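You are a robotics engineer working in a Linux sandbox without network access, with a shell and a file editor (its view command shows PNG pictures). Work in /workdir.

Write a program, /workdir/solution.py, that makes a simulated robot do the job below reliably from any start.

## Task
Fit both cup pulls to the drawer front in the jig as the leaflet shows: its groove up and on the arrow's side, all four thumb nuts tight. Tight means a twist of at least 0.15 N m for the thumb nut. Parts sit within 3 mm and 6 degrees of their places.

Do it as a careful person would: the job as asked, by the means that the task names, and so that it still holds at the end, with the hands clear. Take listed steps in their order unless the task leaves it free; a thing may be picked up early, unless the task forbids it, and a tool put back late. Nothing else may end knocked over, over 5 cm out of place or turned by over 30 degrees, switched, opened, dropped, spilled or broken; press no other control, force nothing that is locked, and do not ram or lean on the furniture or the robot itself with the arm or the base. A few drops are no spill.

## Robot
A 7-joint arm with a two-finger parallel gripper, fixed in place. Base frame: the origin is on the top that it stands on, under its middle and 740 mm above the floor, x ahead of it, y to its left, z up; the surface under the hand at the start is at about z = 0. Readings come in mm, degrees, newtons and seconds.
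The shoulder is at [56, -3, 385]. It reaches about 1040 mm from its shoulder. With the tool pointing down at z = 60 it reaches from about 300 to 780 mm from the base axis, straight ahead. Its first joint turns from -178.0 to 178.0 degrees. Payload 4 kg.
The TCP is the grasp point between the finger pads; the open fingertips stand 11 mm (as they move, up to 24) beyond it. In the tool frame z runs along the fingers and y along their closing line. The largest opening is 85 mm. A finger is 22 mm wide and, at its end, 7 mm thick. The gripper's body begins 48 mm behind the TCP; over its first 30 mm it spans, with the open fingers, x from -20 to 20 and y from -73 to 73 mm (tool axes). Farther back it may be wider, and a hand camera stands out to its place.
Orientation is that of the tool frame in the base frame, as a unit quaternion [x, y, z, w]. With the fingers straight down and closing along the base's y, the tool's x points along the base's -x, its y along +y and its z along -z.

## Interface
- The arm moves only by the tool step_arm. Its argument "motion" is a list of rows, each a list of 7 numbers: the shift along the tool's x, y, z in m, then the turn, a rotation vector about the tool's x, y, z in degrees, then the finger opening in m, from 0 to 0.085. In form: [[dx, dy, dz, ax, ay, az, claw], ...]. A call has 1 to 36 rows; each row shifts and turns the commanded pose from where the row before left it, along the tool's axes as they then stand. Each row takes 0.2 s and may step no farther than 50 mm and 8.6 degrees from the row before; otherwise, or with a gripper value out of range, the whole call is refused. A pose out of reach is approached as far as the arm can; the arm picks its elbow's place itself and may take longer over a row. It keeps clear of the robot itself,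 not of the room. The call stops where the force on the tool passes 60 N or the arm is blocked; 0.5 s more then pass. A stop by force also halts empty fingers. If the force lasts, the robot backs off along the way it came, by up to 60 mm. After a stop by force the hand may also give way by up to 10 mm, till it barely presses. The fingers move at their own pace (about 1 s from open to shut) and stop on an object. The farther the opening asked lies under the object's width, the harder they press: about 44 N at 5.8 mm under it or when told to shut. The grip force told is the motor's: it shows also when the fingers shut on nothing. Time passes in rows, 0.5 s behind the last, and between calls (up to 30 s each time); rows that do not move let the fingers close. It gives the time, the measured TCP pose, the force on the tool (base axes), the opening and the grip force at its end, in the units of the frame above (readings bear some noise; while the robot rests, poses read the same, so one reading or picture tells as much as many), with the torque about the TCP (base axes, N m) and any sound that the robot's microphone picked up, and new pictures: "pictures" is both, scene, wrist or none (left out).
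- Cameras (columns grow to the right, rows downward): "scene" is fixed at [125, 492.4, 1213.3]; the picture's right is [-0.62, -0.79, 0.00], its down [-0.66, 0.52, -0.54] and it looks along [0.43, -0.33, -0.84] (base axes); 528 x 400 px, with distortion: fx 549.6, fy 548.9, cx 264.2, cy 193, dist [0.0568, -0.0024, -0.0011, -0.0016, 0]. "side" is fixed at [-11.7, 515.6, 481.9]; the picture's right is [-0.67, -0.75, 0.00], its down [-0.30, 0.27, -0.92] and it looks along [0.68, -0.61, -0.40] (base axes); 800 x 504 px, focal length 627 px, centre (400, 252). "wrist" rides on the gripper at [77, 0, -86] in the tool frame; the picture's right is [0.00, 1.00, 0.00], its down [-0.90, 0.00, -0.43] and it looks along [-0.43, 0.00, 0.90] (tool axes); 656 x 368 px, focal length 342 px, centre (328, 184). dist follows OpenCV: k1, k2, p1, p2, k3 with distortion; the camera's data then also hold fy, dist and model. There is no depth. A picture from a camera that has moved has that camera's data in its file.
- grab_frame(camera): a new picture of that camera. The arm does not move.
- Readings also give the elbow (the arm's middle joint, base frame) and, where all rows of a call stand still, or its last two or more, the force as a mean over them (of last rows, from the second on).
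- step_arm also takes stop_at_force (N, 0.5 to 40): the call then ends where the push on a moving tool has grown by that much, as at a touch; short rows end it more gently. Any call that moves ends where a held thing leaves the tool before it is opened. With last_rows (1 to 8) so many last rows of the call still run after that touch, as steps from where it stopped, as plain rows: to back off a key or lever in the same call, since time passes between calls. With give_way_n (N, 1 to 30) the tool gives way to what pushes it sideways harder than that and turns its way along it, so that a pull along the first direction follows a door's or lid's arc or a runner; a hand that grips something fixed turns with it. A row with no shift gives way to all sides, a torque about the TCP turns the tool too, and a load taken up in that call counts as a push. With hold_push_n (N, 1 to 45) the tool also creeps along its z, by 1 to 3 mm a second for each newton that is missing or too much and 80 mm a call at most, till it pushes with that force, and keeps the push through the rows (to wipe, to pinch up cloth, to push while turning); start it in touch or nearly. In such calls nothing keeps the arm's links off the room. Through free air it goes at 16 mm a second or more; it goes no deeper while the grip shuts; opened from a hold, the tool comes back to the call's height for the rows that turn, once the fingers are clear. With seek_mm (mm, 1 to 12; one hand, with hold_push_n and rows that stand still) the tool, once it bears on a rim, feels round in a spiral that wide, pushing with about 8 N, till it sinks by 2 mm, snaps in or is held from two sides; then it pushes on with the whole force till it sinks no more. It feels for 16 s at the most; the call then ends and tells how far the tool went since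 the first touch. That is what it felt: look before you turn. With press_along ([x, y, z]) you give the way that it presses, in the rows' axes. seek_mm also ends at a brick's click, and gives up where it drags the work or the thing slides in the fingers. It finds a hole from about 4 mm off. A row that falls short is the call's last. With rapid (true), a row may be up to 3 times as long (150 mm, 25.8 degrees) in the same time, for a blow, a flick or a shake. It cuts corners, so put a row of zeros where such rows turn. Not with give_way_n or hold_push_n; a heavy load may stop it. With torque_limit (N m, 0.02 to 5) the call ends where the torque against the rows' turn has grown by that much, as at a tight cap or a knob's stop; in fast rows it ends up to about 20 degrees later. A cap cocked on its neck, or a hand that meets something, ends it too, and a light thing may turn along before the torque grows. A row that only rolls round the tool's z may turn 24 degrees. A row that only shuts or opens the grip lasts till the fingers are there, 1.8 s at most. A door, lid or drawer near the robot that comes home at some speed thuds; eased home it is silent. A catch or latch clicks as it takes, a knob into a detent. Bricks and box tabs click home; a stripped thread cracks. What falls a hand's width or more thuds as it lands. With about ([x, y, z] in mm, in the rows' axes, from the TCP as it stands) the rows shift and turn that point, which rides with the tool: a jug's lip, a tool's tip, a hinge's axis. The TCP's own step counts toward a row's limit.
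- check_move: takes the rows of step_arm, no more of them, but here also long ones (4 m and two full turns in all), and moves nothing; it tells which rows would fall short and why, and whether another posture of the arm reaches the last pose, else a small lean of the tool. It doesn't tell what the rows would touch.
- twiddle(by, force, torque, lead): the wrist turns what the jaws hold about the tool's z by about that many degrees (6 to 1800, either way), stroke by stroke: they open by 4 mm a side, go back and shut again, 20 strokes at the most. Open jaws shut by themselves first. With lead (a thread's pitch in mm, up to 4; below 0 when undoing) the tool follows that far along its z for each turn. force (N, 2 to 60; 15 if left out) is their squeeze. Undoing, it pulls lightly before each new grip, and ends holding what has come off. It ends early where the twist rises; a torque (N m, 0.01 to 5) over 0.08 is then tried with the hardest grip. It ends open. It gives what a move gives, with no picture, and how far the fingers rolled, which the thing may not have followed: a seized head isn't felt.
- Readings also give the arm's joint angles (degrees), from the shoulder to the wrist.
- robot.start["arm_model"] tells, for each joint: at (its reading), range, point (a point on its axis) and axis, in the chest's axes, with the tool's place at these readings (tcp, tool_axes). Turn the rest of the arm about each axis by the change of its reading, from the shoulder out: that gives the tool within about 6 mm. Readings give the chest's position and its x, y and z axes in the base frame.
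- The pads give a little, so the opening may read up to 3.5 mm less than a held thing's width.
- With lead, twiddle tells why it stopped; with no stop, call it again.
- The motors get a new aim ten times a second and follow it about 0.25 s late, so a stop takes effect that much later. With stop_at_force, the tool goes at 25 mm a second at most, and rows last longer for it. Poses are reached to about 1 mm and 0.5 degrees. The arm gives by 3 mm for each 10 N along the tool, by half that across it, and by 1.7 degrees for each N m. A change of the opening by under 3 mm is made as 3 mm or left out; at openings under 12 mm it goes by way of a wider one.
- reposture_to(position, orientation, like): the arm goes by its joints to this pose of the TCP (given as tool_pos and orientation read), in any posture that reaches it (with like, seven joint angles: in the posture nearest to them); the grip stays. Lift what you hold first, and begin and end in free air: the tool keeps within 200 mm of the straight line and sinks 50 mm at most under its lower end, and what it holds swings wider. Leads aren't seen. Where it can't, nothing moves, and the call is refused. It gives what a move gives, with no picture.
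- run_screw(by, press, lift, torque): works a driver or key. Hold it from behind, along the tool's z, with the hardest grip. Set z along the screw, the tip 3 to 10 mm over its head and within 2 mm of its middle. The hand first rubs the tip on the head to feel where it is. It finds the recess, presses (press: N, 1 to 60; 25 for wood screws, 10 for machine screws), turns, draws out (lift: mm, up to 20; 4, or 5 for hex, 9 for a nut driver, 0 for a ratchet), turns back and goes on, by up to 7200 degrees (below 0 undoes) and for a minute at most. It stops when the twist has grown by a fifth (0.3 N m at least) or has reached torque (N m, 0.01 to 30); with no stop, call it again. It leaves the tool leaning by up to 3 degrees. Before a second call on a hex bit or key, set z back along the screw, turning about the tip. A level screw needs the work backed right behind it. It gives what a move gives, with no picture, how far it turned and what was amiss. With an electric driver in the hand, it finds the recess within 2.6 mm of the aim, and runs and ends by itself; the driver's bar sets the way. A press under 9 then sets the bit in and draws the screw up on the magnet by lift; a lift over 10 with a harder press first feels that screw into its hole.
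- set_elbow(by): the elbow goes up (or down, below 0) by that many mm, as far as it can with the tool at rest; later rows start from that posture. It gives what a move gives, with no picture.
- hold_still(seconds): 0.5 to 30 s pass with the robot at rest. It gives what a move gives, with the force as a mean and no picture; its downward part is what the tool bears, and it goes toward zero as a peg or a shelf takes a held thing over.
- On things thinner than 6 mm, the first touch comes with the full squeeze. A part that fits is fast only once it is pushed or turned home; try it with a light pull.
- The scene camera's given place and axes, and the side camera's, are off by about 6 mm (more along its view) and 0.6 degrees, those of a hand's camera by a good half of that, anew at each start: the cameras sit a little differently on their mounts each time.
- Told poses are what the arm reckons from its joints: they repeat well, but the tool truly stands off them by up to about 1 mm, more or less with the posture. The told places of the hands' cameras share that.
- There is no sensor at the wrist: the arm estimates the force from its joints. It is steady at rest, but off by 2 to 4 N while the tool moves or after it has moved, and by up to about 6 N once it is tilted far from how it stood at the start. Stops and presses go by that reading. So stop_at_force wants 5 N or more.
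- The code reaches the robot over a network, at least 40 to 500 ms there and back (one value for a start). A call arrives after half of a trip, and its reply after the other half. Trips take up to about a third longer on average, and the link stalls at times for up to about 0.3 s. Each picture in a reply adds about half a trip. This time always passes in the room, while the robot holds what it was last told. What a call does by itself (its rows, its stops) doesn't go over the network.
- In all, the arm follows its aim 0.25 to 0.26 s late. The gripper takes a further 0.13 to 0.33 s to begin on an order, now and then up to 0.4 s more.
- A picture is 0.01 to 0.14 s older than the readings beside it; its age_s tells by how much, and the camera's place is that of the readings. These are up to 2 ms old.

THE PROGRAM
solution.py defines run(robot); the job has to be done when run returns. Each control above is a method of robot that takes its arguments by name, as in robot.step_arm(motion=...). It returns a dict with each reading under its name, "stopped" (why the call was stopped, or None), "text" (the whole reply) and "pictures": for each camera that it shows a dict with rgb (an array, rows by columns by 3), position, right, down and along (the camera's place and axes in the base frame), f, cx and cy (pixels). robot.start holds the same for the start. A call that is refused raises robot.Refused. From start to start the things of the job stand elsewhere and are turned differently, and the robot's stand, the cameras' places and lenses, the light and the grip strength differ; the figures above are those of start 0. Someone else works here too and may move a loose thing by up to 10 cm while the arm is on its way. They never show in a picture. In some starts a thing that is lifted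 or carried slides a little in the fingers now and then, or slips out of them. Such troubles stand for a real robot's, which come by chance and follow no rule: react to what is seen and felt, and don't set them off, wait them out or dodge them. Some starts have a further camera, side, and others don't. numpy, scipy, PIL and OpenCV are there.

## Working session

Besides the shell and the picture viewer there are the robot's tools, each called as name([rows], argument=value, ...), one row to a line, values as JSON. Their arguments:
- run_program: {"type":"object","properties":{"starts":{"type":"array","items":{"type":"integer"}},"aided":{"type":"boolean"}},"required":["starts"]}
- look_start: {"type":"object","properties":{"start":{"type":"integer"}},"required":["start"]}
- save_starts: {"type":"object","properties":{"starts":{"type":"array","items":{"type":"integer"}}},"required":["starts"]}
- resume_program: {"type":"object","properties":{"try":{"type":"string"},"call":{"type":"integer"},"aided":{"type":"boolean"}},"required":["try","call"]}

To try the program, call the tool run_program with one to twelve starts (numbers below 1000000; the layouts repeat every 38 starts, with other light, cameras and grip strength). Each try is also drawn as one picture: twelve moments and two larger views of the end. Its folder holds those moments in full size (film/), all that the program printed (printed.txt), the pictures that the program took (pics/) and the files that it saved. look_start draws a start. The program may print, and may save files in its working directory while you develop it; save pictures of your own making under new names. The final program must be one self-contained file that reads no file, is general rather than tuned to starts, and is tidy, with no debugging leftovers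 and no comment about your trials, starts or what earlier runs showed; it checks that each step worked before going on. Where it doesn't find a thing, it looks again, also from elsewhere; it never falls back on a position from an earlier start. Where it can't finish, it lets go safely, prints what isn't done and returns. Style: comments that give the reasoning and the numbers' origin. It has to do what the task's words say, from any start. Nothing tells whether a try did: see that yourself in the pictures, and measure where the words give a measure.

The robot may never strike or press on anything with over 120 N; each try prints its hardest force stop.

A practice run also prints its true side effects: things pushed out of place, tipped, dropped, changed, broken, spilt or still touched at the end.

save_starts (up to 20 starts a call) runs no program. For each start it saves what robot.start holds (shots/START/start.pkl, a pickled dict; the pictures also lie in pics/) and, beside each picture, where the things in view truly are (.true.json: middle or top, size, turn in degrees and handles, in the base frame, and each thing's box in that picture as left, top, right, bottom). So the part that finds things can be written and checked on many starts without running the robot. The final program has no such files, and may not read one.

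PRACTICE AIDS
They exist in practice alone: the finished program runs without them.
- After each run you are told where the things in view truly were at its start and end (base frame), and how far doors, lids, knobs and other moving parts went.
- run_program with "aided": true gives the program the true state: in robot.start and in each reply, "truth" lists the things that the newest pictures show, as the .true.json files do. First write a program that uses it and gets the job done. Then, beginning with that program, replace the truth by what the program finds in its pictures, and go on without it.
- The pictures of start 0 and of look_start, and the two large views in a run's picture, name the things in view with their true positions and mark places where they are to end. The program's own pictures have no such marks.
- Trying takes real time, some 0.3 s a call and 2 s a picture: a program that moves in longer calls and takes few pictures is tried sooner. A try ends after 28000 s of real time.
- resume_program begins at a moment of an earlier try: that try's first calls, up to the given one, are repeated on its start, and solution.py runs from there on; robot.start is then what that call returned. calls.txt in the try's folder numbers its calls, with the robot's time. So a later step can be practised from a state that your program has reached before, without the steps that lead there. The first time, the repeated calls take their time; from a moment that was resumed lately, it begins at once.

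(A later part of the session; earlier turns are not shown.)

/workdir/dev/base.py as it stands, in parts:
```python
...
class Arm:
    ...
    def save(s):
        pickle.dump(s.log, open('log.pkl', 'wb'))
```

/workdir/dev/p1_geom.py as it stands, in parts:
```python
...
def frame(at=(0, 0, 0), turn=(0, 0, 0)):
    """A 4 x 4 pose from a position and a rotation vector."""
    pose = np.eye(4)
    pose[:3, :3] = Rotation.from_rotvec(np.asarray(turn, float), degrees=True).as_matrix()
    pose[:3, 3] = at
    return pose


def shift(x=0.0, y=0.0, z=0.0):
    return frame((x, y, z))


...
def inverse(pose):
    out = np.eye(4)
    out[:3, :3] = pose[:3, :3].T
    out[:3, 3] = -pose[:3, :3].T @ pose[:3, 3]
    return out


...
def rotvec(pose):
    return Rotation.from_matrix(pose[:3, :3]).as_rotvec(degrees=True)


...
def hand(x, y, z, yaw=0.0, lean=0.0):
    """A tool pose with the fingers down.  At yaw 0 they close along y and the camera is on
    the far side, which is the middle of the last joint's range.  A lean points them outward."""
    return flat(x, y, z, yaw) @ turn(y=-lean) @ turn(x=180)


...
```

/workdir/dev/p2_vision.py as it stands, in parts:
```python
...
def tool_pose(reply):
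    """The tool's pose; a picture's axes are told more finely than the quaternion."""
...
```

View /workdir/v/a.png

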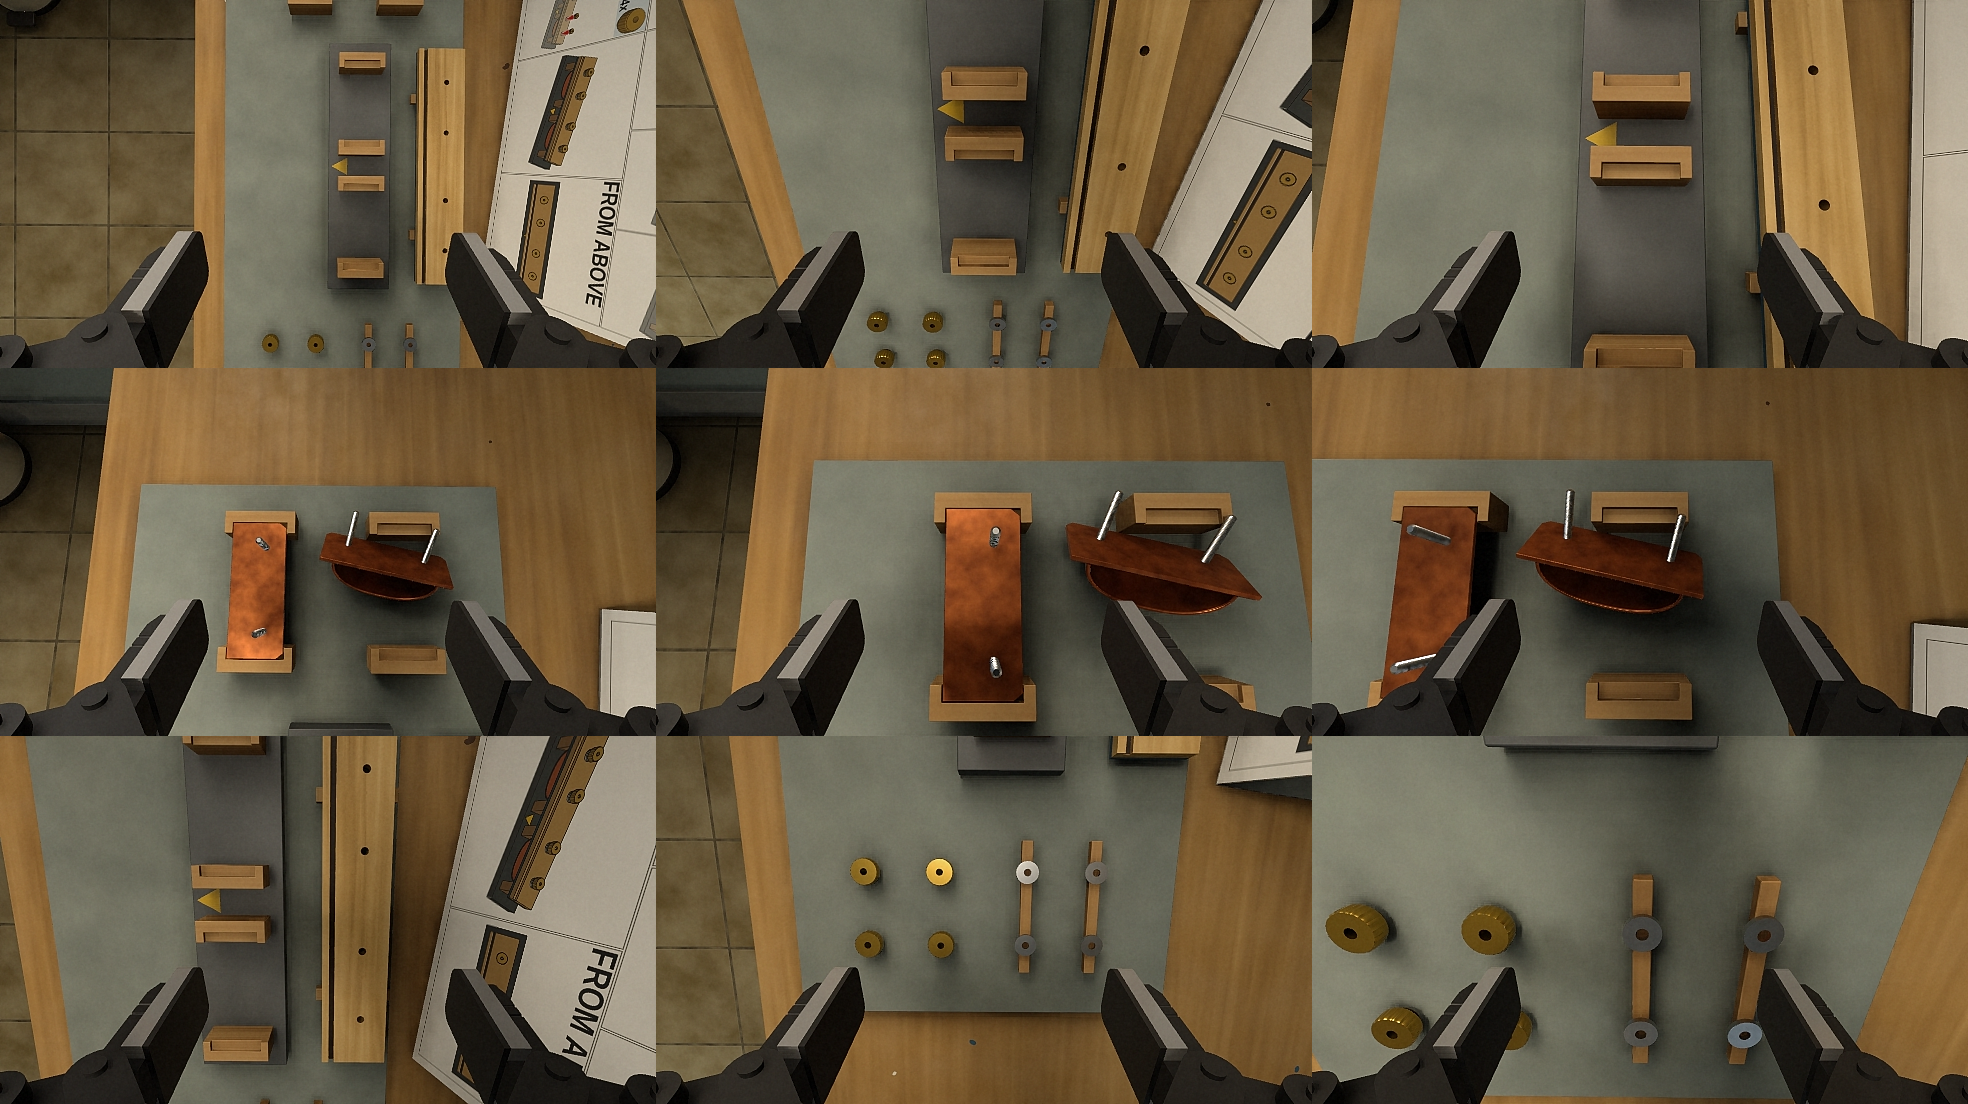

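View /workdir/v/b.png

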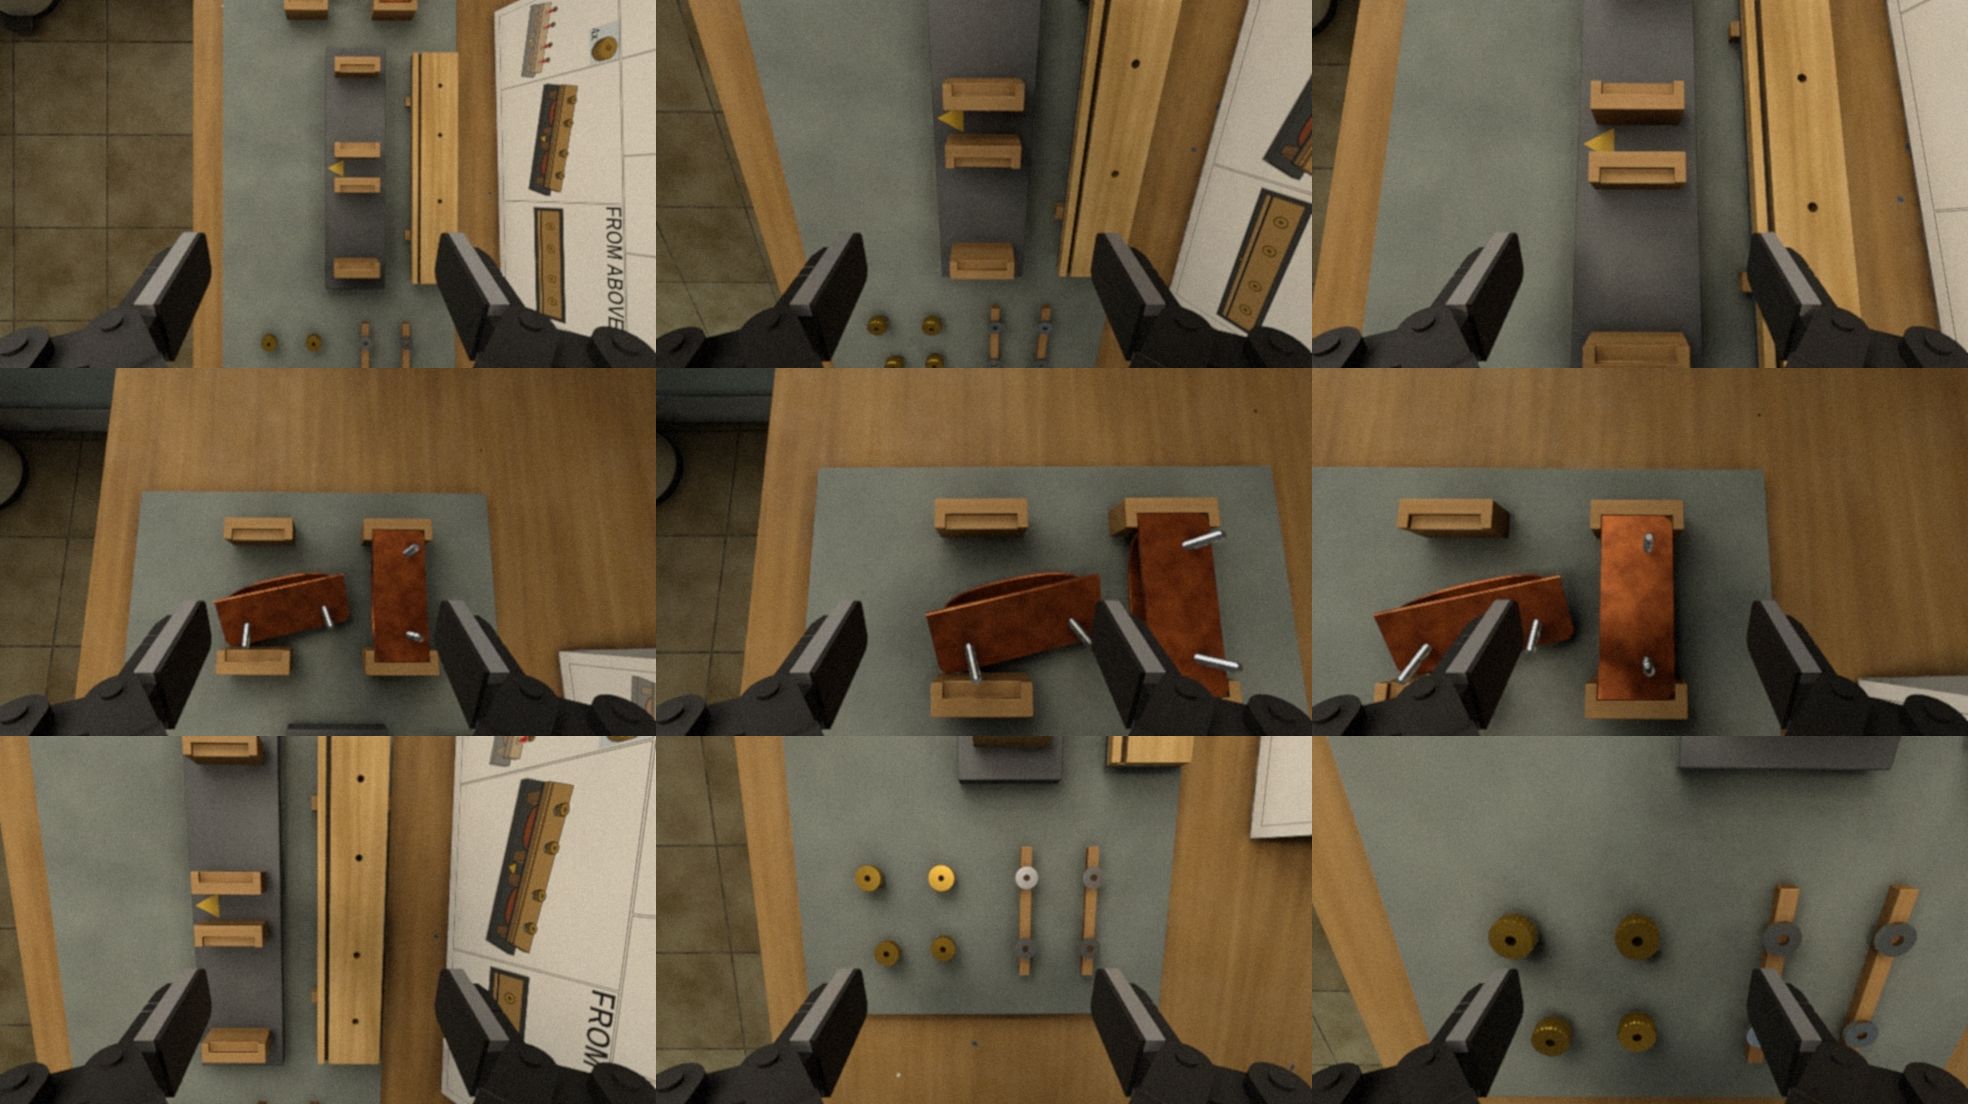

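```bash
cd /workdir/dev; cat > p5_arm.py <<'E'


# ------------------------------------------------------------------ the arm

OPEN = 85.0


def between(first, second, share):
    """The pose that share of the way from one pose to another."""
    pose = first @ frame(turn=share * rotvec(inverse(first) @ second))
    pose[:3, 3] += share * (second[:3, 3] - first[:3, 3])
    return pose


def apart(first, second):
    """Distance and angle between two poses."""
    step = inverse(first) @ second
    return np.linalg.norm(step[:3, 3]), np.linalg.norm(rotvec(step))


def raised(pose, by):
    return shift(z=by) @ pose


class Arm:
    """Takes the hand to poses in the base frame.  Rows are steps from the commanded pose,
    which isn't told, so it is tracked here as aim."""

    def __init__(self, robot):
        self.robot = robot
        self.claw = OPEN
        self.note(robot.start)
        self.aim = self.pose

    def note(self, reply):
        self.reply = reply
        self.pose = tool_pose(reply)
        self.width = reply["grip_width"]
        return reply

    def use(self, control, **arguments):
        """Calls a control that leaves the commanded pose where it ends."""
        self.note(getattr(self.robot, control)(**arguments))
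        self.aim = self.pose
        return self.reply

    def rows(self, goals, step):
        rows, at = [], self.aim
        for goal in goals:
            distance, angle = apart(at, goal)
            count = max(1, math.ceil(distance / step), math.ceil(angle / min(8.0, step)))
            for pose in [between(at, goal, (k + 1) / count) for k in range(count)]:
                change = inverse(at) @ pose
                rows.append(([*change[:3, 3] / 1000, *rotvec(change), self.claw / 1000], pose))
                at = pose
        return rows

    def move(self, *goals, claw=None, step=40.0, still=0, pictures="none", **options):
        """Goes through the goals, step mm a row; tells whether nothing stopped it."""
        self.claw = self.claw if claw is None else float(np.clip(claw, 0, OPEN))
        goals = goals or (self.aim,)
        rows = self.rows([*goals, *[goals[-1]] * still], step)
        while rows:
            batch, rows = rows[:36], rows[36:]
            self.note(self.robot.step_arm(motion=[[float(v) for v in row] for row, _ in batch],
                                          pictures="none" if rows else pictures, **options))
            if self.reply["stopped"]:
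                self.aim = self.pose
                return False
            self.aim = self.pose if "hold_push_n" in options else batch[-1][1]
        return True

    def settle(self, goal, within=0.3, pictures="none"):
        """Stands finely at a pose.  The motors ignore changes under a millimetre, so each
        correction goes by way of a point 4 mm higher."""
        for attempt in range(5):
            self.move(raised(goal, 4), goal, still=2)
            miss = self.pose[:3, 3] - goal[:3, 3]
            done = np.linalg.norm(miss * (1, 1, 0.4)) < within and apart(self.pose, goal)[1] < 0.3
            # Part of the miss is chance, so the aim is only drawn part of the way.
            self.aim = between(self.aim, self.pose, 0.3 if done else 0.8 if attempt == 0 else 0.5)
            if done:
                break
        if pictures != "none":
            self.note(self.robot.grab_frame(camera=pictures))

    def grip(self, opening):
        self.move(claw=opening, still=1)
        return self.width
E
cat > x1.py <<'E'

import pickle
LOG=open('log.txt','w')
def say(*a):
    print(*[np.round(x,2) if isinstance(x,(np.ndarray,float,list)) else x for x in a],file=LOG,flush=True)
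def T(a,name=None):
    return {t['name']:t for t in a.reply['truth']}
def show(a,tag,*names):
    r=a.reply
    say(tag,'t',r['time'],'p',r['tool_pos'],'F',r['contact_force'],'T',r['torque'],'w',r['grip_width'],r['gripper_force'],r['stopped'])
    for t in r.get('truth',[]):
        if any(n in t['name'] for n in names): say('    ',t['name'],t['centre'],t['yaw'],t.get('tilt'))
def run(robot):
    a=Arm(robot)
    say(repr(robot.start['truth']))
    tr=robot.start['truth']
    fr=[t for t in tr if t['name']=='drawer front'][0]['centre']; jx,jy=fr[0],fr[1]+103
    p=a.pose.copy(); p[2,3]=380; a.move(p)
    a.use('reposture_to',position=[600,0,380],orientation=[float(x) for x in Rotation.from_matrix(hand(0,0,0,0,25)[:3,:3]).as_quat()],like=[0,20,0,100,0,35,0])
    for (dy,px) in ((-50,75),(65,-75)):
        G=hand(jx+265,jy+dy,36.5,0,35)@shift(z=-9)
        a.move(raised(G,80),claw=62,still=2,pictures='wrist'); show(a,'over','pull')
        a.settle(raised(G,8)); show(a,'settled')
        a.move(G,step=5,stop_at_force=6,still=1,pictures='wrist'); show(a,'down','pull')
        a.grip(0); a.move(pictures='wrist'); show(a,'grip','pull')
        a.move(raised(G,10),step=4); a.move(raised(G,70),still=2,pictures='wrist'); show(a,'lift','pull')
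        P=hand(jx+px,jy,52.5,0,35)@shift(z=-9)
        a.move(raised(P,54),raised(P,12)); a.settle(raised(P,6),pictures='wrist'); show(a,'hover','pull')
        a.move(raised(P,-4),step=2,stop_at_force=6,pictures='wrist'); show(a,'set','pull')
        a.grip(60); a.move(raised(P,70),still=2,pictures='wrist'); show(a,'left','pull')
    G=hand(jx,jy-103,27+12,0,0)
    a.move(raised(G,130),claw=80); a.move(raised(G,50),still=2,pictures='wrist'); show(a,'over','front')
    a.settle(raised(G,8)); a.move(G,step=5,stop_at_force=6,still=1); a.grip(0); a.move(pictures='wrist'); show(a,'grip','front')
    a.move(raised(G,10),step=4); a.move(raised(G,90),still=2,pictures='wrist'); show(a,'lift','front')
    P=hand(jx,jy+1,62+12,0,0)
    a.move(raised(P,55)); a.settle(raised(P,36),pictures='wrist'); show(a,'hover','front','pull')
    a.move(raised(P,-4),step=2,stop_at_force=6,pictures='wrist'); show(a,'set','front','pull')
    say(a.reply['text'])
E
cat > mk.sh <<'E'
#!/bin/bash
# usage: mk.sh experiment.py  -> solution.py = parts + experiment
cd /workdir/dev; cat p[0-9]*_*.py $@ > ../solution.py; python -m py_compile ../solution.py
E
chmod +x mk.sh; ./mk.sh x1.py
```

```text
(no output)
```

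run_program(starts=[1], aided=true)

```text
start 1: the program crashed; ended at 39 s after 19 calls; force stops 0; side effects: cp pull0 is still touched; picture: runs/008_start1/film.png
truly, at the start (base frame, mm): drawer front middle [650.0, -93.0, 27.0], turned -180.0 degrees; copper cup pull middle [915.0, -40.0, 41.0], turned -180.0 degrees; copper cup pull middle [915.0, 75.0, 41.0], turned -180.0 degrees; thick washer middle [415.0, -60.0, 19.0], turned -180.0 degrees; thick washer middle [355.0, -60.0, 19.0], turned -180.0 degrees; thick washer middle [415.0, -5.0, 19.0], turned -180.0 degrees; thick washer middle [355.0, -5.0, 19.0], turned -180.0 degrees; thumb nut middle [415.0, 65.0, 16.0], turned 180.0 degrees; thumb nut middle [355.0, 65.0, 16.0], turned 180.0 degrees; thumb nut middle [398.0, 141.0, 16.0], turned -94.0 degrees; thumb nut middle [355.0, 125.0, 16.0], turned 180.0 degrees; drawer leaflet middle [688.0, -314.0, 133.0], turned 178.0 degrees
truly, at the end (base frame, mm): drawer front middle [650.0, -93.0, 27.0], turned 180.0 degrees; copper cup pull middle [725.0, 10.0, 64.0], turned 180.0 degrees; copper cup pull middle [915.0, 75.0, 41.0], turned 180.0 degrees; thick washer middle [415.0, -60.0, 19.0], turned 180.0 degrees; thick washer middle [355.0, -60.0, 19.0], turned 180.0 degrees; thick washer middle [415.0, -5.0, 19.0], turned 180.0 degrees; thick washer middle [355.0, -5.0, 19.0], turned 180.0 degrees; thumb nut middle [415.0, 65.0, 16.0], turned 180.0 degrees; thumb nut middle [355.0, 65.0, 16.0], turned 180.0 degrees; thumb nut middle [398.0, 141.0, 16.0], turned -94.0 degrees; thumb nut middle [355.0, 125.0, 16.0], turned 180.0 degrees; pull jig middle [650.0, 10.0, 32.0], turned 180.0 degrees; drawer project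 board middle [650.0, 30.0, 19.0], turned 180.0 degrees; drawer leaflet middle [688.0, -314.0, 133.0], turned 178.0 degrees
Traceback (most recent call last):
  File "solution.py", line 402, in run
    a.move(raised(P,54),raised(P,12)); a.settle(raised(P,6),pictures='wrist'); show(a,'hover','pull')
                                       ~~~~~~~~^^^^^^^^^^^^^^^^^^^^^^^^^^^^^^
  File "solution.py", line 370, in settle
    self.note(self.robot.grab_frame(camera=pictures))
    ~~~~~~~~~^^^^^^^^^^^^^^^^^^^^^^^^^^^^^^^^^^^^^^^^
  File "solution.py", line 322, in note
    self.pose = tool_pose(reply)
                ~~~~~~~~~^^^^^^^
  File "solution.py", line 94, in tool_pose
    pose[:3, 3] = reply["tool_pos"]
                  ~~~~~^^^^^^^^^^^^
KeyError: 'tool_pos'
```

```bash
cd /workdir/dev; sed -i 's/            self.note(self.robot.grab_frame(camera=pictures))/            self.move(pictures=pictures)/' p5_arm.py; ./mk.sh x1.py; head -c 1500 ../runs/008_start1/log.txt
```

```text
[{'name': 'drawer front', 'centre': [650.0, -93.0, 27.0], 'size': [300.0, 58.0, 16.0], 'yaw': -180.0, 'tilt': 0, 'foot_top_z': [19.0, 35.0]}, {'name': 'copper cup pull', 'centre': [915.0, -40.0, 41.0], 'size': [104.0, 42.0, 57.0], 'yaw': -180.0, 'tilt': 0, 'foot_top_z': [13.0, 70.0]}, {'name': 'copper cup pull', 'centre': [915.0, 75.0, 41.0], 'size': [104.0, 42.0, 57.0], 'yaw': -180.0, 'tilt': 0, 'foot_top_z': [13.0, 70.0]}, {'name': 'thick washer', 'centre': [415.0, -60.0, 19.0], 'size': [18.0, 18.0, 3.0], 'yaw': -180.0, 'tilt': 0, 'foot_top_z': [17.0, 20.0]}, {'name': 'thick washer', 'centre': [355.0, -60.0, 19.0], 'size': [18.0, 18.0, 3.0], 'yaw': -180.0, 'tilt': 0, 'foot_top_z': [17.0, 20.0]}, {'name': 'thick washer', 'centre': [415.0, -5.0, 19.0], 'size': [18.0, 18.0, 3.0], 'yaw': -180.0, 'tilt':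 0, 'foot_top_z': [17.0, 20.0]}, {'name': 'thick washer', 'centre': [355.0, -5.0, 19.0], 'size': [18.0, 18.0, 3.0], 'yaw': -180.0, 'tilt': 0, 'foot_top_z': [17.0, 20.0]}, {'name': 'thumb nut', 'centre': [415.0, 65.0, 16.0], 'size': [22.0, 22.0, 13.0], 'yaw': 180.0, 'tilt': 0, 'foot_top_z': [9.0, 22.0]}, {'name': 'thumb nut', 'centre': [355.0, 65.0, 16.0], 'size': [22.0, 22.0, 13.0], 'yaw': 180.0, 'tilt': 0, 'foot_top_z': [9.0, 22.0]}, {'name': 'thumb nut', 'centre': [398.0, 141.0, 16.0], 'size': [22.0, 22.0, 13.0], 'yaw': -94.0, 'tilt': 0, 'foot_top_z': [9.0, 22.0]}, {'name': 'thumb nut', 'centre': [355.0, 125.0, 16.0], 'size': [22.0, 22.0, 13.0], 'yaw': 180.0, 'tilt': 0, 'foot_t
```

run_program(starts=[1], aided=true)

```text
start 1: the program ran to its end; ended at 109 s after 55 calls; force stops 0; side effects: cp front is still touched; picture: runs/009_start1/film.png
truly, at the start (base frame, mm): drawer front middle [650.0, -93.0, 27.0], turned -180.0 degrees; copper cup pull middle [915.0, -40.0, 41.0], turned -180.0 degrees; copper cup pull middle [915.0, 75.0, 41.0], turned -180.0 degrees; thick washer middle [415.0, -60.0, 19.0], turned -180.0 degrees; thick washer middle [355.0, -60.0, 19.0], turned -180.0 degrees; thick washer middle [415.0, -5.0, 19.0], turned -180.0 degrees; thick washer middle [355.0, -5.0, 19.0], turned -180.0 degrees; thumb nut middle [415.0, 65.0, 16.0], turned 180.0 degrees; thumb nut middle [355.0, 65.0, 16.0], turned 180.0 degrees; thumb nut middle [398.0, 141.0, 16.0], turned -94.0 degrees; thumb nut middle [355.0, 125.0, 16.0], turned 180.0 degrees; drawer leaflet middle [688.0, -314.0, 133.0], turned 178.0 degrees
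truly, at the end (base frame, mm): drawer front middle [652.0, 11.0, 63.0], turned -180.0 degrees; copper cup pull middle [726.0, 10.0, 57.0], turned -180.0 degrees; copper cup pull middle [576.0, 10.0, 57.0], turned -180.0 degrees; thick washer middle [415.0, -60.0, 19.0], turned -180.0 degrees; thick washer middle [355.0, -60.0, 19.0], turned -180.0 degrees; thick washer middle [415.0, -5.0, 19.0], turned -180.0 degrees; thick washer middle [355.0, -5.0, 19.0], turned -180.0 degrees; thumb nut middle [415.0, 65.0, 16.0], turned -180.0 degrees; thumb nut middle [355.0, 65.0, 16.0], turned -180.0 degrees; thumb nut middle [398.0, 141.0, 16.0], turned -94.0 degrees; thumb nut middle [355.0, 125.0, 16.0], turned -180.0 degrees; pull jig middle [650.0, 10.0, 32.0], turned 180.0 degrees; drawer project board middle [650.0, 30.0, 19.0], turned -180.0 degrees; drawer leaflet middle [688.0, -314.0, 133.0], turned 178.0 degrees
```

```bash
cd /workdir; tail -n +2 runs/009_start1/log.txt
```

```text
over t 12.2 p [908.9 -39.9 122.5] F [-0.1 -2.7  2.5] T [ 0.26  0.36 -0.04] w 62.4 0.1 None
     copper cup pull [915. -40.  41.] -180.0 0
     copper cup pull [915.  75.  41.] -180.0 0
     pull jig [650.  10.  32.] -180.0 0
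settled t 20.8 p [909.9 -40.2  51.9] F [ 0.3 -1.8  0. ] T [0.08 0.09 0.01] w 62.4 0.1 None
down t 22.3 p [910.  -40.3  43.3] F [ 0.6 -1.8  1.9] T [0.2  0.28 0.06] w 62.4 0.0 None
     copper cup pull [915. -40.  41.] -180.0 0
     copper cup pull [915.  75.  41.] -180.0 0
     pull jig [650.  10.  32.] -180.0 0
grip t 26.1 p [910.1 -39.7  44. ] F [ 1.7 -1.7  2.1] T [0.25 0.46 0.11] w 42.1 32.0 None
     copper cup pull [915. -40.  41.] 180.0 0
     copper cup pull [915.  75.  41.] -180.0 0
     pull jig [650.  10.  32.] -180.0 0
lift t 29.4 p [910.  -40.3 114.4] F [ 2.  -1.7 -1. ] T [ 0.1   0.34 -0.14] w 42.1 32.6 None
     copper cup pull [915. -41. 112.] 180.0 0
     copper cup pull [915.  75.  41.] -180.0 0
     pull jig [650.  10.  32.] -180.0 0
hover t 36.3 p [720.    9.9  66.1] F [-0.5 -2.8  1.5] T [0.27 0.25 0.18] w 42.1 32.7 None
     copper cup pull [725.   9.  64.] 180.0 0
     copper cup pull [915.  75.  41.] -180.0 0
     pull jig [650.  10.  32.] -180.0 0
set t 38.6 p [720.5   9.8  59.8] F [-0.3 -3.9  1.9] T [0.5  0.08 0.3 ] w 42.1 32.6 stopped in row 5: the force on the tool changed by as much as was asked; the commanded pose now lies on the row's line, as far along as the tool got
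     copper cup pull [726.  10.  57.] 180.0 0
     copper cup pull [915.  75.  41.] -180.0 0
     pull jig [650.  10.  32.] 180.0 0
left t 42.3 p [718.5   9.7 130. ] F [ 0.1 -2.7  2. ] T [0.31 0.27 0.21] w 60.1 0.0 None
     copper cup pull [726.  10.  57.] 180.0 0
     copper cup pull [915.  75.  41.] -180.0 0
     pull jig [650.  10.  32.] 180.0 0
over t 44.9 p [909.9  74.4 124.3] F [-0.6 -2.5  2.4] T [0.24 0.19 0.25] w 62.9 0.0 None
     copper cup pull [726.  10.  57.] 180.0 0
     copper cup pull [915.  75.  41.] -180.0 0
     pull jig [650.  10.  32.] 180.0 0
settled t 50.3 p [909.9  74.9  51.9] F [ 0.4 -3.4  2.5] T [0.38 0.22 0.22] w 62.9 0.1 None
down t 51.8 p [910.2  74.9  44. ] F [ 0.6 -3.1  2.1] T [0.21 0.33 0.25] w 62.9 0.1 None
     copper cup pull [726.  10.  57.] 180.0 0
     copper cup pull [915.  75.  41.] -180.0 0
     pull jig [650.  10.  32.] 180.0 0
grip t 55.8 p [910.1  75.1  44. ] F [-1.4 -2.6  3.5] T [0.21 0.3  0.14] w 42.1 32.4 None
     copper cup pull [726.  10.  57.] 180.0 0
     copper cup pull [915.  75.  41.] 180.0 0
     pull jig [650.  10.  32.] 180.0 0
lift t 59.2 p [910.   74.5 113.9] F [ 0.7 -3.1  0.2] T [0.2  0.23 0.1 ] w 42.1 33.0 None
     copper cup pull [726.  10.  57.] 180.0 0
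     copper cup pull [915.  74. 111.] 180.0 0
     pull jig [650.  10.  32.] 180.0 0
hover t 65.2 p [569.9  10.1  66.3] F [ 2.1 -3.   1.2] T [0.31 0.42 0.08] w 42.1 32.1 None
     copper cup pull [726.  10.  57.] 180.0 0
     copper cup pull [575.  10.  64.] 180.0 0
     pull jig [650.  10.  32.] 180.0 0
set t 67.6 p [570.7  10.3  60. ] F [ 1.7 -2.7  2. ] T [0.17 0.64 0.13] w 42.1 32.5 stopped in row 6: the force on the tool changed by as much as was asked; the commanded pose now lies on the row's line, as far along as the tool got
     copper cup pull [726.  10.  57.] 180.0 0
     copper cup pull [576.  10.  57.] 180.0 0
     pull jig [650.  10.  32.] 180.0 0
left t 71.1 p [568.8   9.4 129.8] F [ 0.2 -0.9  1.2] T [ 0.07  0.15 -0.07] w 60.1 0.1 None
     copper cup pull [726.  10.  57.] 180.0 0
     copper cup pull [576.  10.  57.] 180.0 0
     pull jig [650.  10.  32.] 180.0 0
over t 75.3 p [648.1 -93.6  88.3] F [ 0.4 -0.9  2.5] T [ 0.17  0.06 -0.06] w 80.1 0.0 None
     drawer front [650. -93.  27.] -180.0 0
grip t 88.8 p [649.7 -93.2  39.2] F [-0.9 -1.4  3. ] T [ 0.18 -0.13 -0.1 ] w 58.0 33.0 None
     drawer front [650. -93.  27.] -180.0 0
lift t 92.1 p [650.2 -93.6 129. ] F [ 0.9 -1.1 -0.4] T [0.15 0.07 0.01] w 58.0 32.6 None
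     drawer front [651. -94. 117.] 180.0 0
hover t 103.0 p [650.5  10.8 110.1] F [ 0.  -1.9  1.2] T [ 0.4   0.02 -0.11] w 58.0 32.6 None
     drawer front [651.  11.  98.] -180.0 1
     copper cup pull [726.  10.  57.] 180.0 0
     copper cup pull [576.  10.  57.] 180.0 0
     pull jig [650.  10.  32.] 180.0 0
set t 108.4 p [651.1  11.5  75.2] F [-0.4 -2.7  2.2] T [ 0.57 -0.14  0.01] w 58.0 32.9 stopped in row 21: the force on the tool changed by as much as was asked; the commanded pose now lies on the row's line, as far along as the tool got
     drawer front [652.  11.  63.] -180.0 0
     copper cup pull [726.  10.  57.] -180.0 0
     copper cup pull [576.  10.  57.] -180.0 0
     pull jig [650.  10.  32.] 180.0 0
time: 108.4
tool_pos: [651.1, 11.5, 75.2]
orientation: [1.0, -0.001, 0.001, -0.002]
contact_force: [-0.4, -2.7, 2.2]
torque: [0.57, -0.14, 0.01]
grip_width: 58.0
gripper_force: 32.9
joint angles: [-0.9, 59.4, -3.4, 73.8, 3.5, 46.8, -3.3]
elbow: [422.1, -11.0, 598.9]
joints allow a turn about the tool's z of: [210.0, -210.0]
chest position: [-0.1, 0.0, 384.7]
chest axes: [[1.0, 0.0, 0.0], [0.0, 1.0, 0.0], [0.0, 0.0, 1.0]]
stopped in row 21: the force on the tool changed by as much as was asked; the commanded pose now lies on the row's line, as far along as the tool got
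```

```bash
cd /workdir; tail -5 runs/009_start1/calls.txt | cut -c1-200; cd dev; python - <<'E'
s=open('x1.py').read()
head=s[:s.index('def run(robot)')]
open('xh.py','w').write(head)
E
cat > x2.py <<'E'
def run(robot):
    a=Arm(robot); a.claw=0
    jx,jy=650,10
    a.grip(75); P=a.pose.copy(); a.move(raised(P,70),still=2,pictures='wrist'); show(a,'left','front','pull')
    a.move(hand(jx-40,jy,120),still=2,pictures='wrist')
    studs=[(jx+1+d,jy-5) for d in (107,43,-43,-107)]
    for (wx,wy),(sx,sy) in list(zip([(415,-60),(415,-5),(355,-60),(355,-5)],studs))[:2]:
        G=hand(wx,wy,14.5+24)
        a.move(raised(G,90),claw=30); a.move(raised(G,30),still=2,pictures='wrist')
        a.settle(raised(G,8)); a.move(G,step=4,stop_at_force=6,still=1,pictures='wrist'); show(a,'down')
        a.grip(0); a.move(pictures='wrist'); show(a,'grip','washer')
        a.move(raised(G,90),still=2,pictures='wrist'); show(a,'lift','washer')
        P=hand(sx,sy,86+24-2.5)
        a.move(raised(P,20)); a.settle(raised(P,5),pictures='wrist'); show(a,'hover','washer')
        a.move(raised(P,-14),step=2,stop_at_force=6,pictures='wrist'); show(a,'set','washer')
        a.grip(28); a.move(raised(P,25),still=2,pictures='wrist'); show(a,'left','washer')
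    for (wx,wy),(sx,sy) in list(zip([(415,65),(355,65)],studs))[:1]:
        G=hand(wx,wy,12+24)
        a.move(raised(G,90),claw=36); a.move(raised(G,30),still=2,pictures='wrist')
        a.settle(raised(G,14)); a.move(G,step=4,stop_at_force=6,still=1,pictures='wrist'); show(a,'down')
        a.grip(0); a.move(pictures='wrist'); show(a,'grip','nut')
        a.move(raised(G,90),still=2,pictures='wrist'); show(a,'lift','nut')
        P=hand(sx,sy,86+24+3)
        a.move(raised(P,20)); a.settle(raised(P,5),pictures='wrist'); show(a,'hover','nut')
        a.move(raised(P,-14),step=2,stop_at_force=5,pictures='wrist'); show(a,'set','nut')
        for i in range(3):
            a.use('twiddle',by=720,lead=0.8,torque=0.25); say(a.reply['text']); a.claw=a.width
            a.move(pictures='wrist'); show(a,'tw','nut'); 
E
./mk.sh xh.py x2.py
```

```text
51 98.7 s step_arm
52 100.3 s step_arm
53 102.0 s step_arm
54 103.0 s step_arm
55 108.4 s step_arm
```

resume_program(try="009_start1", call=55, aided=true)

```text
start 1: the program ran to its end; ended at 395 s after 64 calls; force stops 0; side effects: none; picture: runs/010_start1/film.png
truly, at the start (base frame, mm): drawer front middle [650.0, -93.0, 27.0], turned -180.0 degrees; copper cup pull middle [915.0, -40.0, 41.0], turned -180.0 degrees; copper cup pull middle [915.0, 75.0, 41.0], turned -180.0 degrees; thick washer middle [415.0, -60.0, 19.0], turned -180.0 degrees; thick washer middle [355.0, -60.0, 19.0], turned -180.0 degrees; thick washer middle [415.0, -5.0, 19.0], turned -180.0 degrees; thick washer middle [355.0, -5.0, 19.0], turned -180.0 degrees; thumb nut middle [415.0, 65.0, 16.0], turned 180.0 degrees; thumb nut middle [355.0, 65.0, 16.0], turned 180.0 degrees; thumb nut middle [398.0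, 141.0, 16.0], turned -94.0 degrees; thumb nut middle [355.0, 125.0, 16.0], turned 180.0 degrees; drawer leaflet middle [688.0, -314.0, 133.0], turned 178.0 degrees
truly, at the end (base frame, mm): drawer front middle [651.0, 11.0, 63.0], turned 180.0 degrees; copper cup pull middle [725.0, 11.0, 57.0], turned 180.0 degrees; copper cup pull middle [576.0, 10.0, 57.0], turned -180.0 degrees; thick washer middle [758.0, 5.0, 72.0], turned 179.0 degrees; thick washer middle [355.0, -60.0, 19.0], turned -180.0 degrees; thick washer middle [694.0, 5.0, 72.0], turned 173.0 degrees; thick washer middle [355.0, -5.0, 19.0], turned -180.0 degrees; thumb nut middle [757.0, 4.0, 80.0], turned -179.0 degrees; thumb nut middle [355.0, 65.0, 16.0], turned -180.0 degrees; thumb nut middle [398.0, 141.0, 16.0], turned -94.0 degrees; thumb nut middle [355.0, 125.0, 16.0], turned -180.0 degrees; pull jig middle [650.0, 10.0, 32.0], turned -180.0 degrees; drawer project board middle [650.0, 30.0, 19.0], turned -180.0 degrees; drawer leaflet middle [688.0, -314.0, 133.0], turned 178.0 degrees
```

```bash
cd /workdir; d=$(ls -d runs/010*); echo $d; grep -v -E "^(joint|elbow|chest|orientation|time)" $d/log.txt | grep -v -E "\[(355|415|398)\. .* 1[69]\.\]" | cut -c1-400; ls $d/pics | head -50
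```

```text
runs/010_start1
left t 111.9 p [649.1  11.7 145.5] F [ 0.4 -2.8  2.5] T [0.19 0.07 0.03] w 75.7 0.0 None
     drawer front [651.  11.  63.] -180.0 0
     copper cup pull [726.  10.  57.] -180.0 0
     copper cup pull [576.  10.  57.] -180.0 0
     pull jig [650.  10.  32.] 180.0 0
down t 127.6 p [415.1 -60.1  38.7] F [ 1.8 -2.   2.9] T [ 0.16  0.46 -0.07] w 30.4 0.0 None
grip t 130.7 p [415.1 -60.1  38.7] F [ 1.8 -2.   3.1] T [ 0.16  0.45 -0.07] w 17.9 32.4 None
lift t 132.7 p [415.5 -60.8 128.7] F [ 0.6 -1.2  0.3] T [ 0.18  0.07 -0.07] w 17.9 32.7 None
     thick washer [415. -61. 109.] 180.0 1
hover t 145.1 p [758.6   5.2 112.8] F [-1.6 -1.1  0.9] T [ 0.1  -0.19 -0.07] w 17.9 32.9 None
     thick washer [759.   5.  93.] 180.0 2
set t 148.1 p [758.    4.7  95.5] F [-1.3 -1.4  4.2] T [ 0.14  0.11 -0.11] w 17.9 32.7 None
     thick washer [758.   5.  75.] 180.0 2
left t 151.4 p [758.2   5.  132.5] F [ 1.3 -2.3  1.7] T [ 0.25  0.09 -0.06] w 27.6 0.0 None
     thick washer [758.   4.  72.] 179.0 0
down t 166.0 p [414.7  -5.3  38. ] F [-0.2 -1.7  0.6] T [ 0.22 -0.09  0.09] w 30.7 0.0 None
grip t 169.1 p [414.8  -5.3  38.2] F [-0.3 -1.9  0.8] T [ 0.21 -0.1   0.09] w 17.9 32.6 None
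     thick washer [758.   4.  72.] 179.0 0
lift t 171.1 p [414.8  -5.  128.4] F [ 0.3 -1.9  1.8] T [ 0.17 -0.12 -0.29] w 17.9 32.9 None
     thick washer [758.   4.  72.] 179.0 0
     thick washer [415.  -5. 109.] 180.0 1
hover t 176.3 p [694.1   4.9 113. ] F [ 0.3 -1.1  2.8] T [ 0.08  0.04 -0.04] w 17.9 32.8 None
     thick washer [758.   4.  72.] 179.0 0
     thick washer [695.   5.  93.] -180.0 1
set t 178.8 p [694.5   4.9 106.7] F [-0.5 -1.6  3.4] T [ 0.25  0.05 -0.15] w 17.9 32.9 stopped in row 7: the force on the tool changed by as much as was asked; the commanded pose now lies on the row's line, as far along as the tool got
     thick washer [758.   4.  72.] 179.0 0
     thick washer [695.   5.  87.] 180.0 1
left t 182.2 p [693.6   5.5 132.1] F [-0.3 -2.1  0.9] T [ 0.26  0.05 -0.13] w 27.6 0.1 None
     thick washer [758.   4.  72.] 179.0 0
     thick washer [694.   5.  72.] 173.0 0
down t 197.0 p [415.4  65.1  35.8] F [-0.9 -1.6  2.9] T [ 0.13 -0.27  0.05] w 35.6 0.0 None
grip t 200.3 p [415.3  65.1  35.9] F [-0.7 -1.5  2.9] T [ 0.09 -0.25  0.04] w 22.1 33.5 None
lift t 202.3 p [415.6  64.7 126.2] F [-1.6  0.6 -0.3] T [-0.13 -0.28 -0.07] w 22.1 32.4 None
     thumb nut [415.  64. 106.] 180.0 1
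hover t 211.3 p [758.1   5.  117.6] F [ 1.2 -2.2 -1.1] T [0.31 0.14 0.  ] w 22.1 32.9 None
     thumb nut [758.   5.  97.] -180.0 1
set t 214.2 p [758.    4.9 105.8] F [-0.1 -1.3  0.8] T [ 0.18 -0.05  0.11] w 22.1 32.5 stopped in row 9: the force on the tool changed by as much as was asked; the commanded pose now lies on the row's line, as far along as the tool got
     thumb nut [758.   5.  85.] -180.0 0
tool_pos: [757.3, 4.7, 104.5]
contact_force: [-0.3, -2.7, -0.3]
mean force: [-0.3, -2.79, -0.27]
torque: [0.49, 0.07, -0.14]
grip_width: 32.8
gripper_force: 0.1
fingers rolled: 720.0
strokes: 6
tw t 274.0 p [757.3   4.7 104.5] F [-0.3 -2.8 -0.3] T [ 0.49  0.09 -0.14] w 32.8 0.1 None
     thumb nut [757.   5.  84.] -180.0 0
tool_pos: [757.3, 4.6, 103.1]
contact_force: [0.5, -1.5, 2.4]
mean force: [0.48, -1.47, 2.46]
torque: [0.14, -0.05, -0.13]
grip_width: 32.8
gripper_force: 0.1
fingers rolled: 720.0
strokes: 6
tw t 334.8 p [757.3   4.6 103.1] F [ 0.5 -1.4  2.4] T [ 0.13 -0.05 -0.14] w 32.8 0.1 None
     thumb nut [758.   5.  82.] -180.0 0
tool_pos: [756.9, 4.1, 102.2]
contact_force: [1.7, 0.2, 0.9]
mean force: [1.57, 0.16, 1.0]
torque: [0.01, 0.43, -0.06]
grip_width: 32.8
gripper_force: 0.0
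fingers rolled: 720.0
strokes: 6
tw t 395.1 p [756.9   4.1 102.2] F [1.7 0.2 0.9] T [ 0.01  0.43 -0.05] w 32.8 0.0 None
     thumb nut [757.   4.  80.] -179.0 0
073_wrist.json
073_wrist.png
076_wrist.json
076_wrist.png
077_wrist.json
077_wrist.png
079_wrist.json
079_wrist.png
087_wrist.json
087_wrist.png
089_wrist.json
089_wrist.png
090_wrist.json
090_wrist.png
099_wrist.json
099_wrist.png
100_wrist.json
100_wrist.png
103_wrist.json
103_wrist.png
105_wrist.json
105_wrist.png
112_wrist.json
112_wrist.png
115_wrist.json
115_wrist.png
116_wrist.json
116_wrist.png
119_wrist.json
119_wrist.png
120_wrist.json
120_wrist.png
123_wrist.json
123_wrist.png
125_wrist.json
125_wrist.png
132_wrist.json
132_wrist.png
135_wrist.json
135_wrist.png
136_wrist.json
136_wrist.png
142_wrist.json
142_wrist.png
143_wrist.json
143_wrist.png
146_wrist.json
146_wrist.png
149_wrist.json
149_wrist.png
```

```bash
cd /workdir; cat dev/mont.py; python - <<'E'
from PIL import Image
import glob
fs=['073','076','077','087','089','090','099','100','103','115','116','119','132','135','136','142','143','149']
M=Image.new('RGB',(656*3,368*6))
for i,f in enumerate(fs): M.paste(Image.open(f'runs/010_start1/pics/{f}_wrist.png'),(656*(i%3),368*(i//3)))
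M.crop((0,0,656*3,368*3)).save('v/a.png'); M.crop((0,368*3,656*3,368*6)).save('v/b.png')
E
```

```text
import sys,glob
from PIL import Image, ImageDraw
def mont(files,out,cols=3,scale=1.0,crop=None):
    ims=[Image.open(f).convert('RGB') for f in files]
    if crop: ims=[i.crop(crop) for i in ims]
    w,h=int(ims[0].width*scale),int(ims[0].height*scale)
    M=Image.new('RGB',(w*cols,h*((len(ims)+cols-1)//cols)))
    for k,(f,im) in enumerate(zip(files,ims)):
        im=im.resize((w,h),Image.LANCZOS); ImageDraw.Draw(im).text((4,4),f.split('/')[-1],fill=(255,255,0))
        M.paste(im,(w*(k%cols),h*(k//cols)))
    M.save(out)
if __name__=='__main__':
    mont(sys.argv[4:],sys.argv[1],int(sys.argv[2]),float(sys.argv[3]))
```

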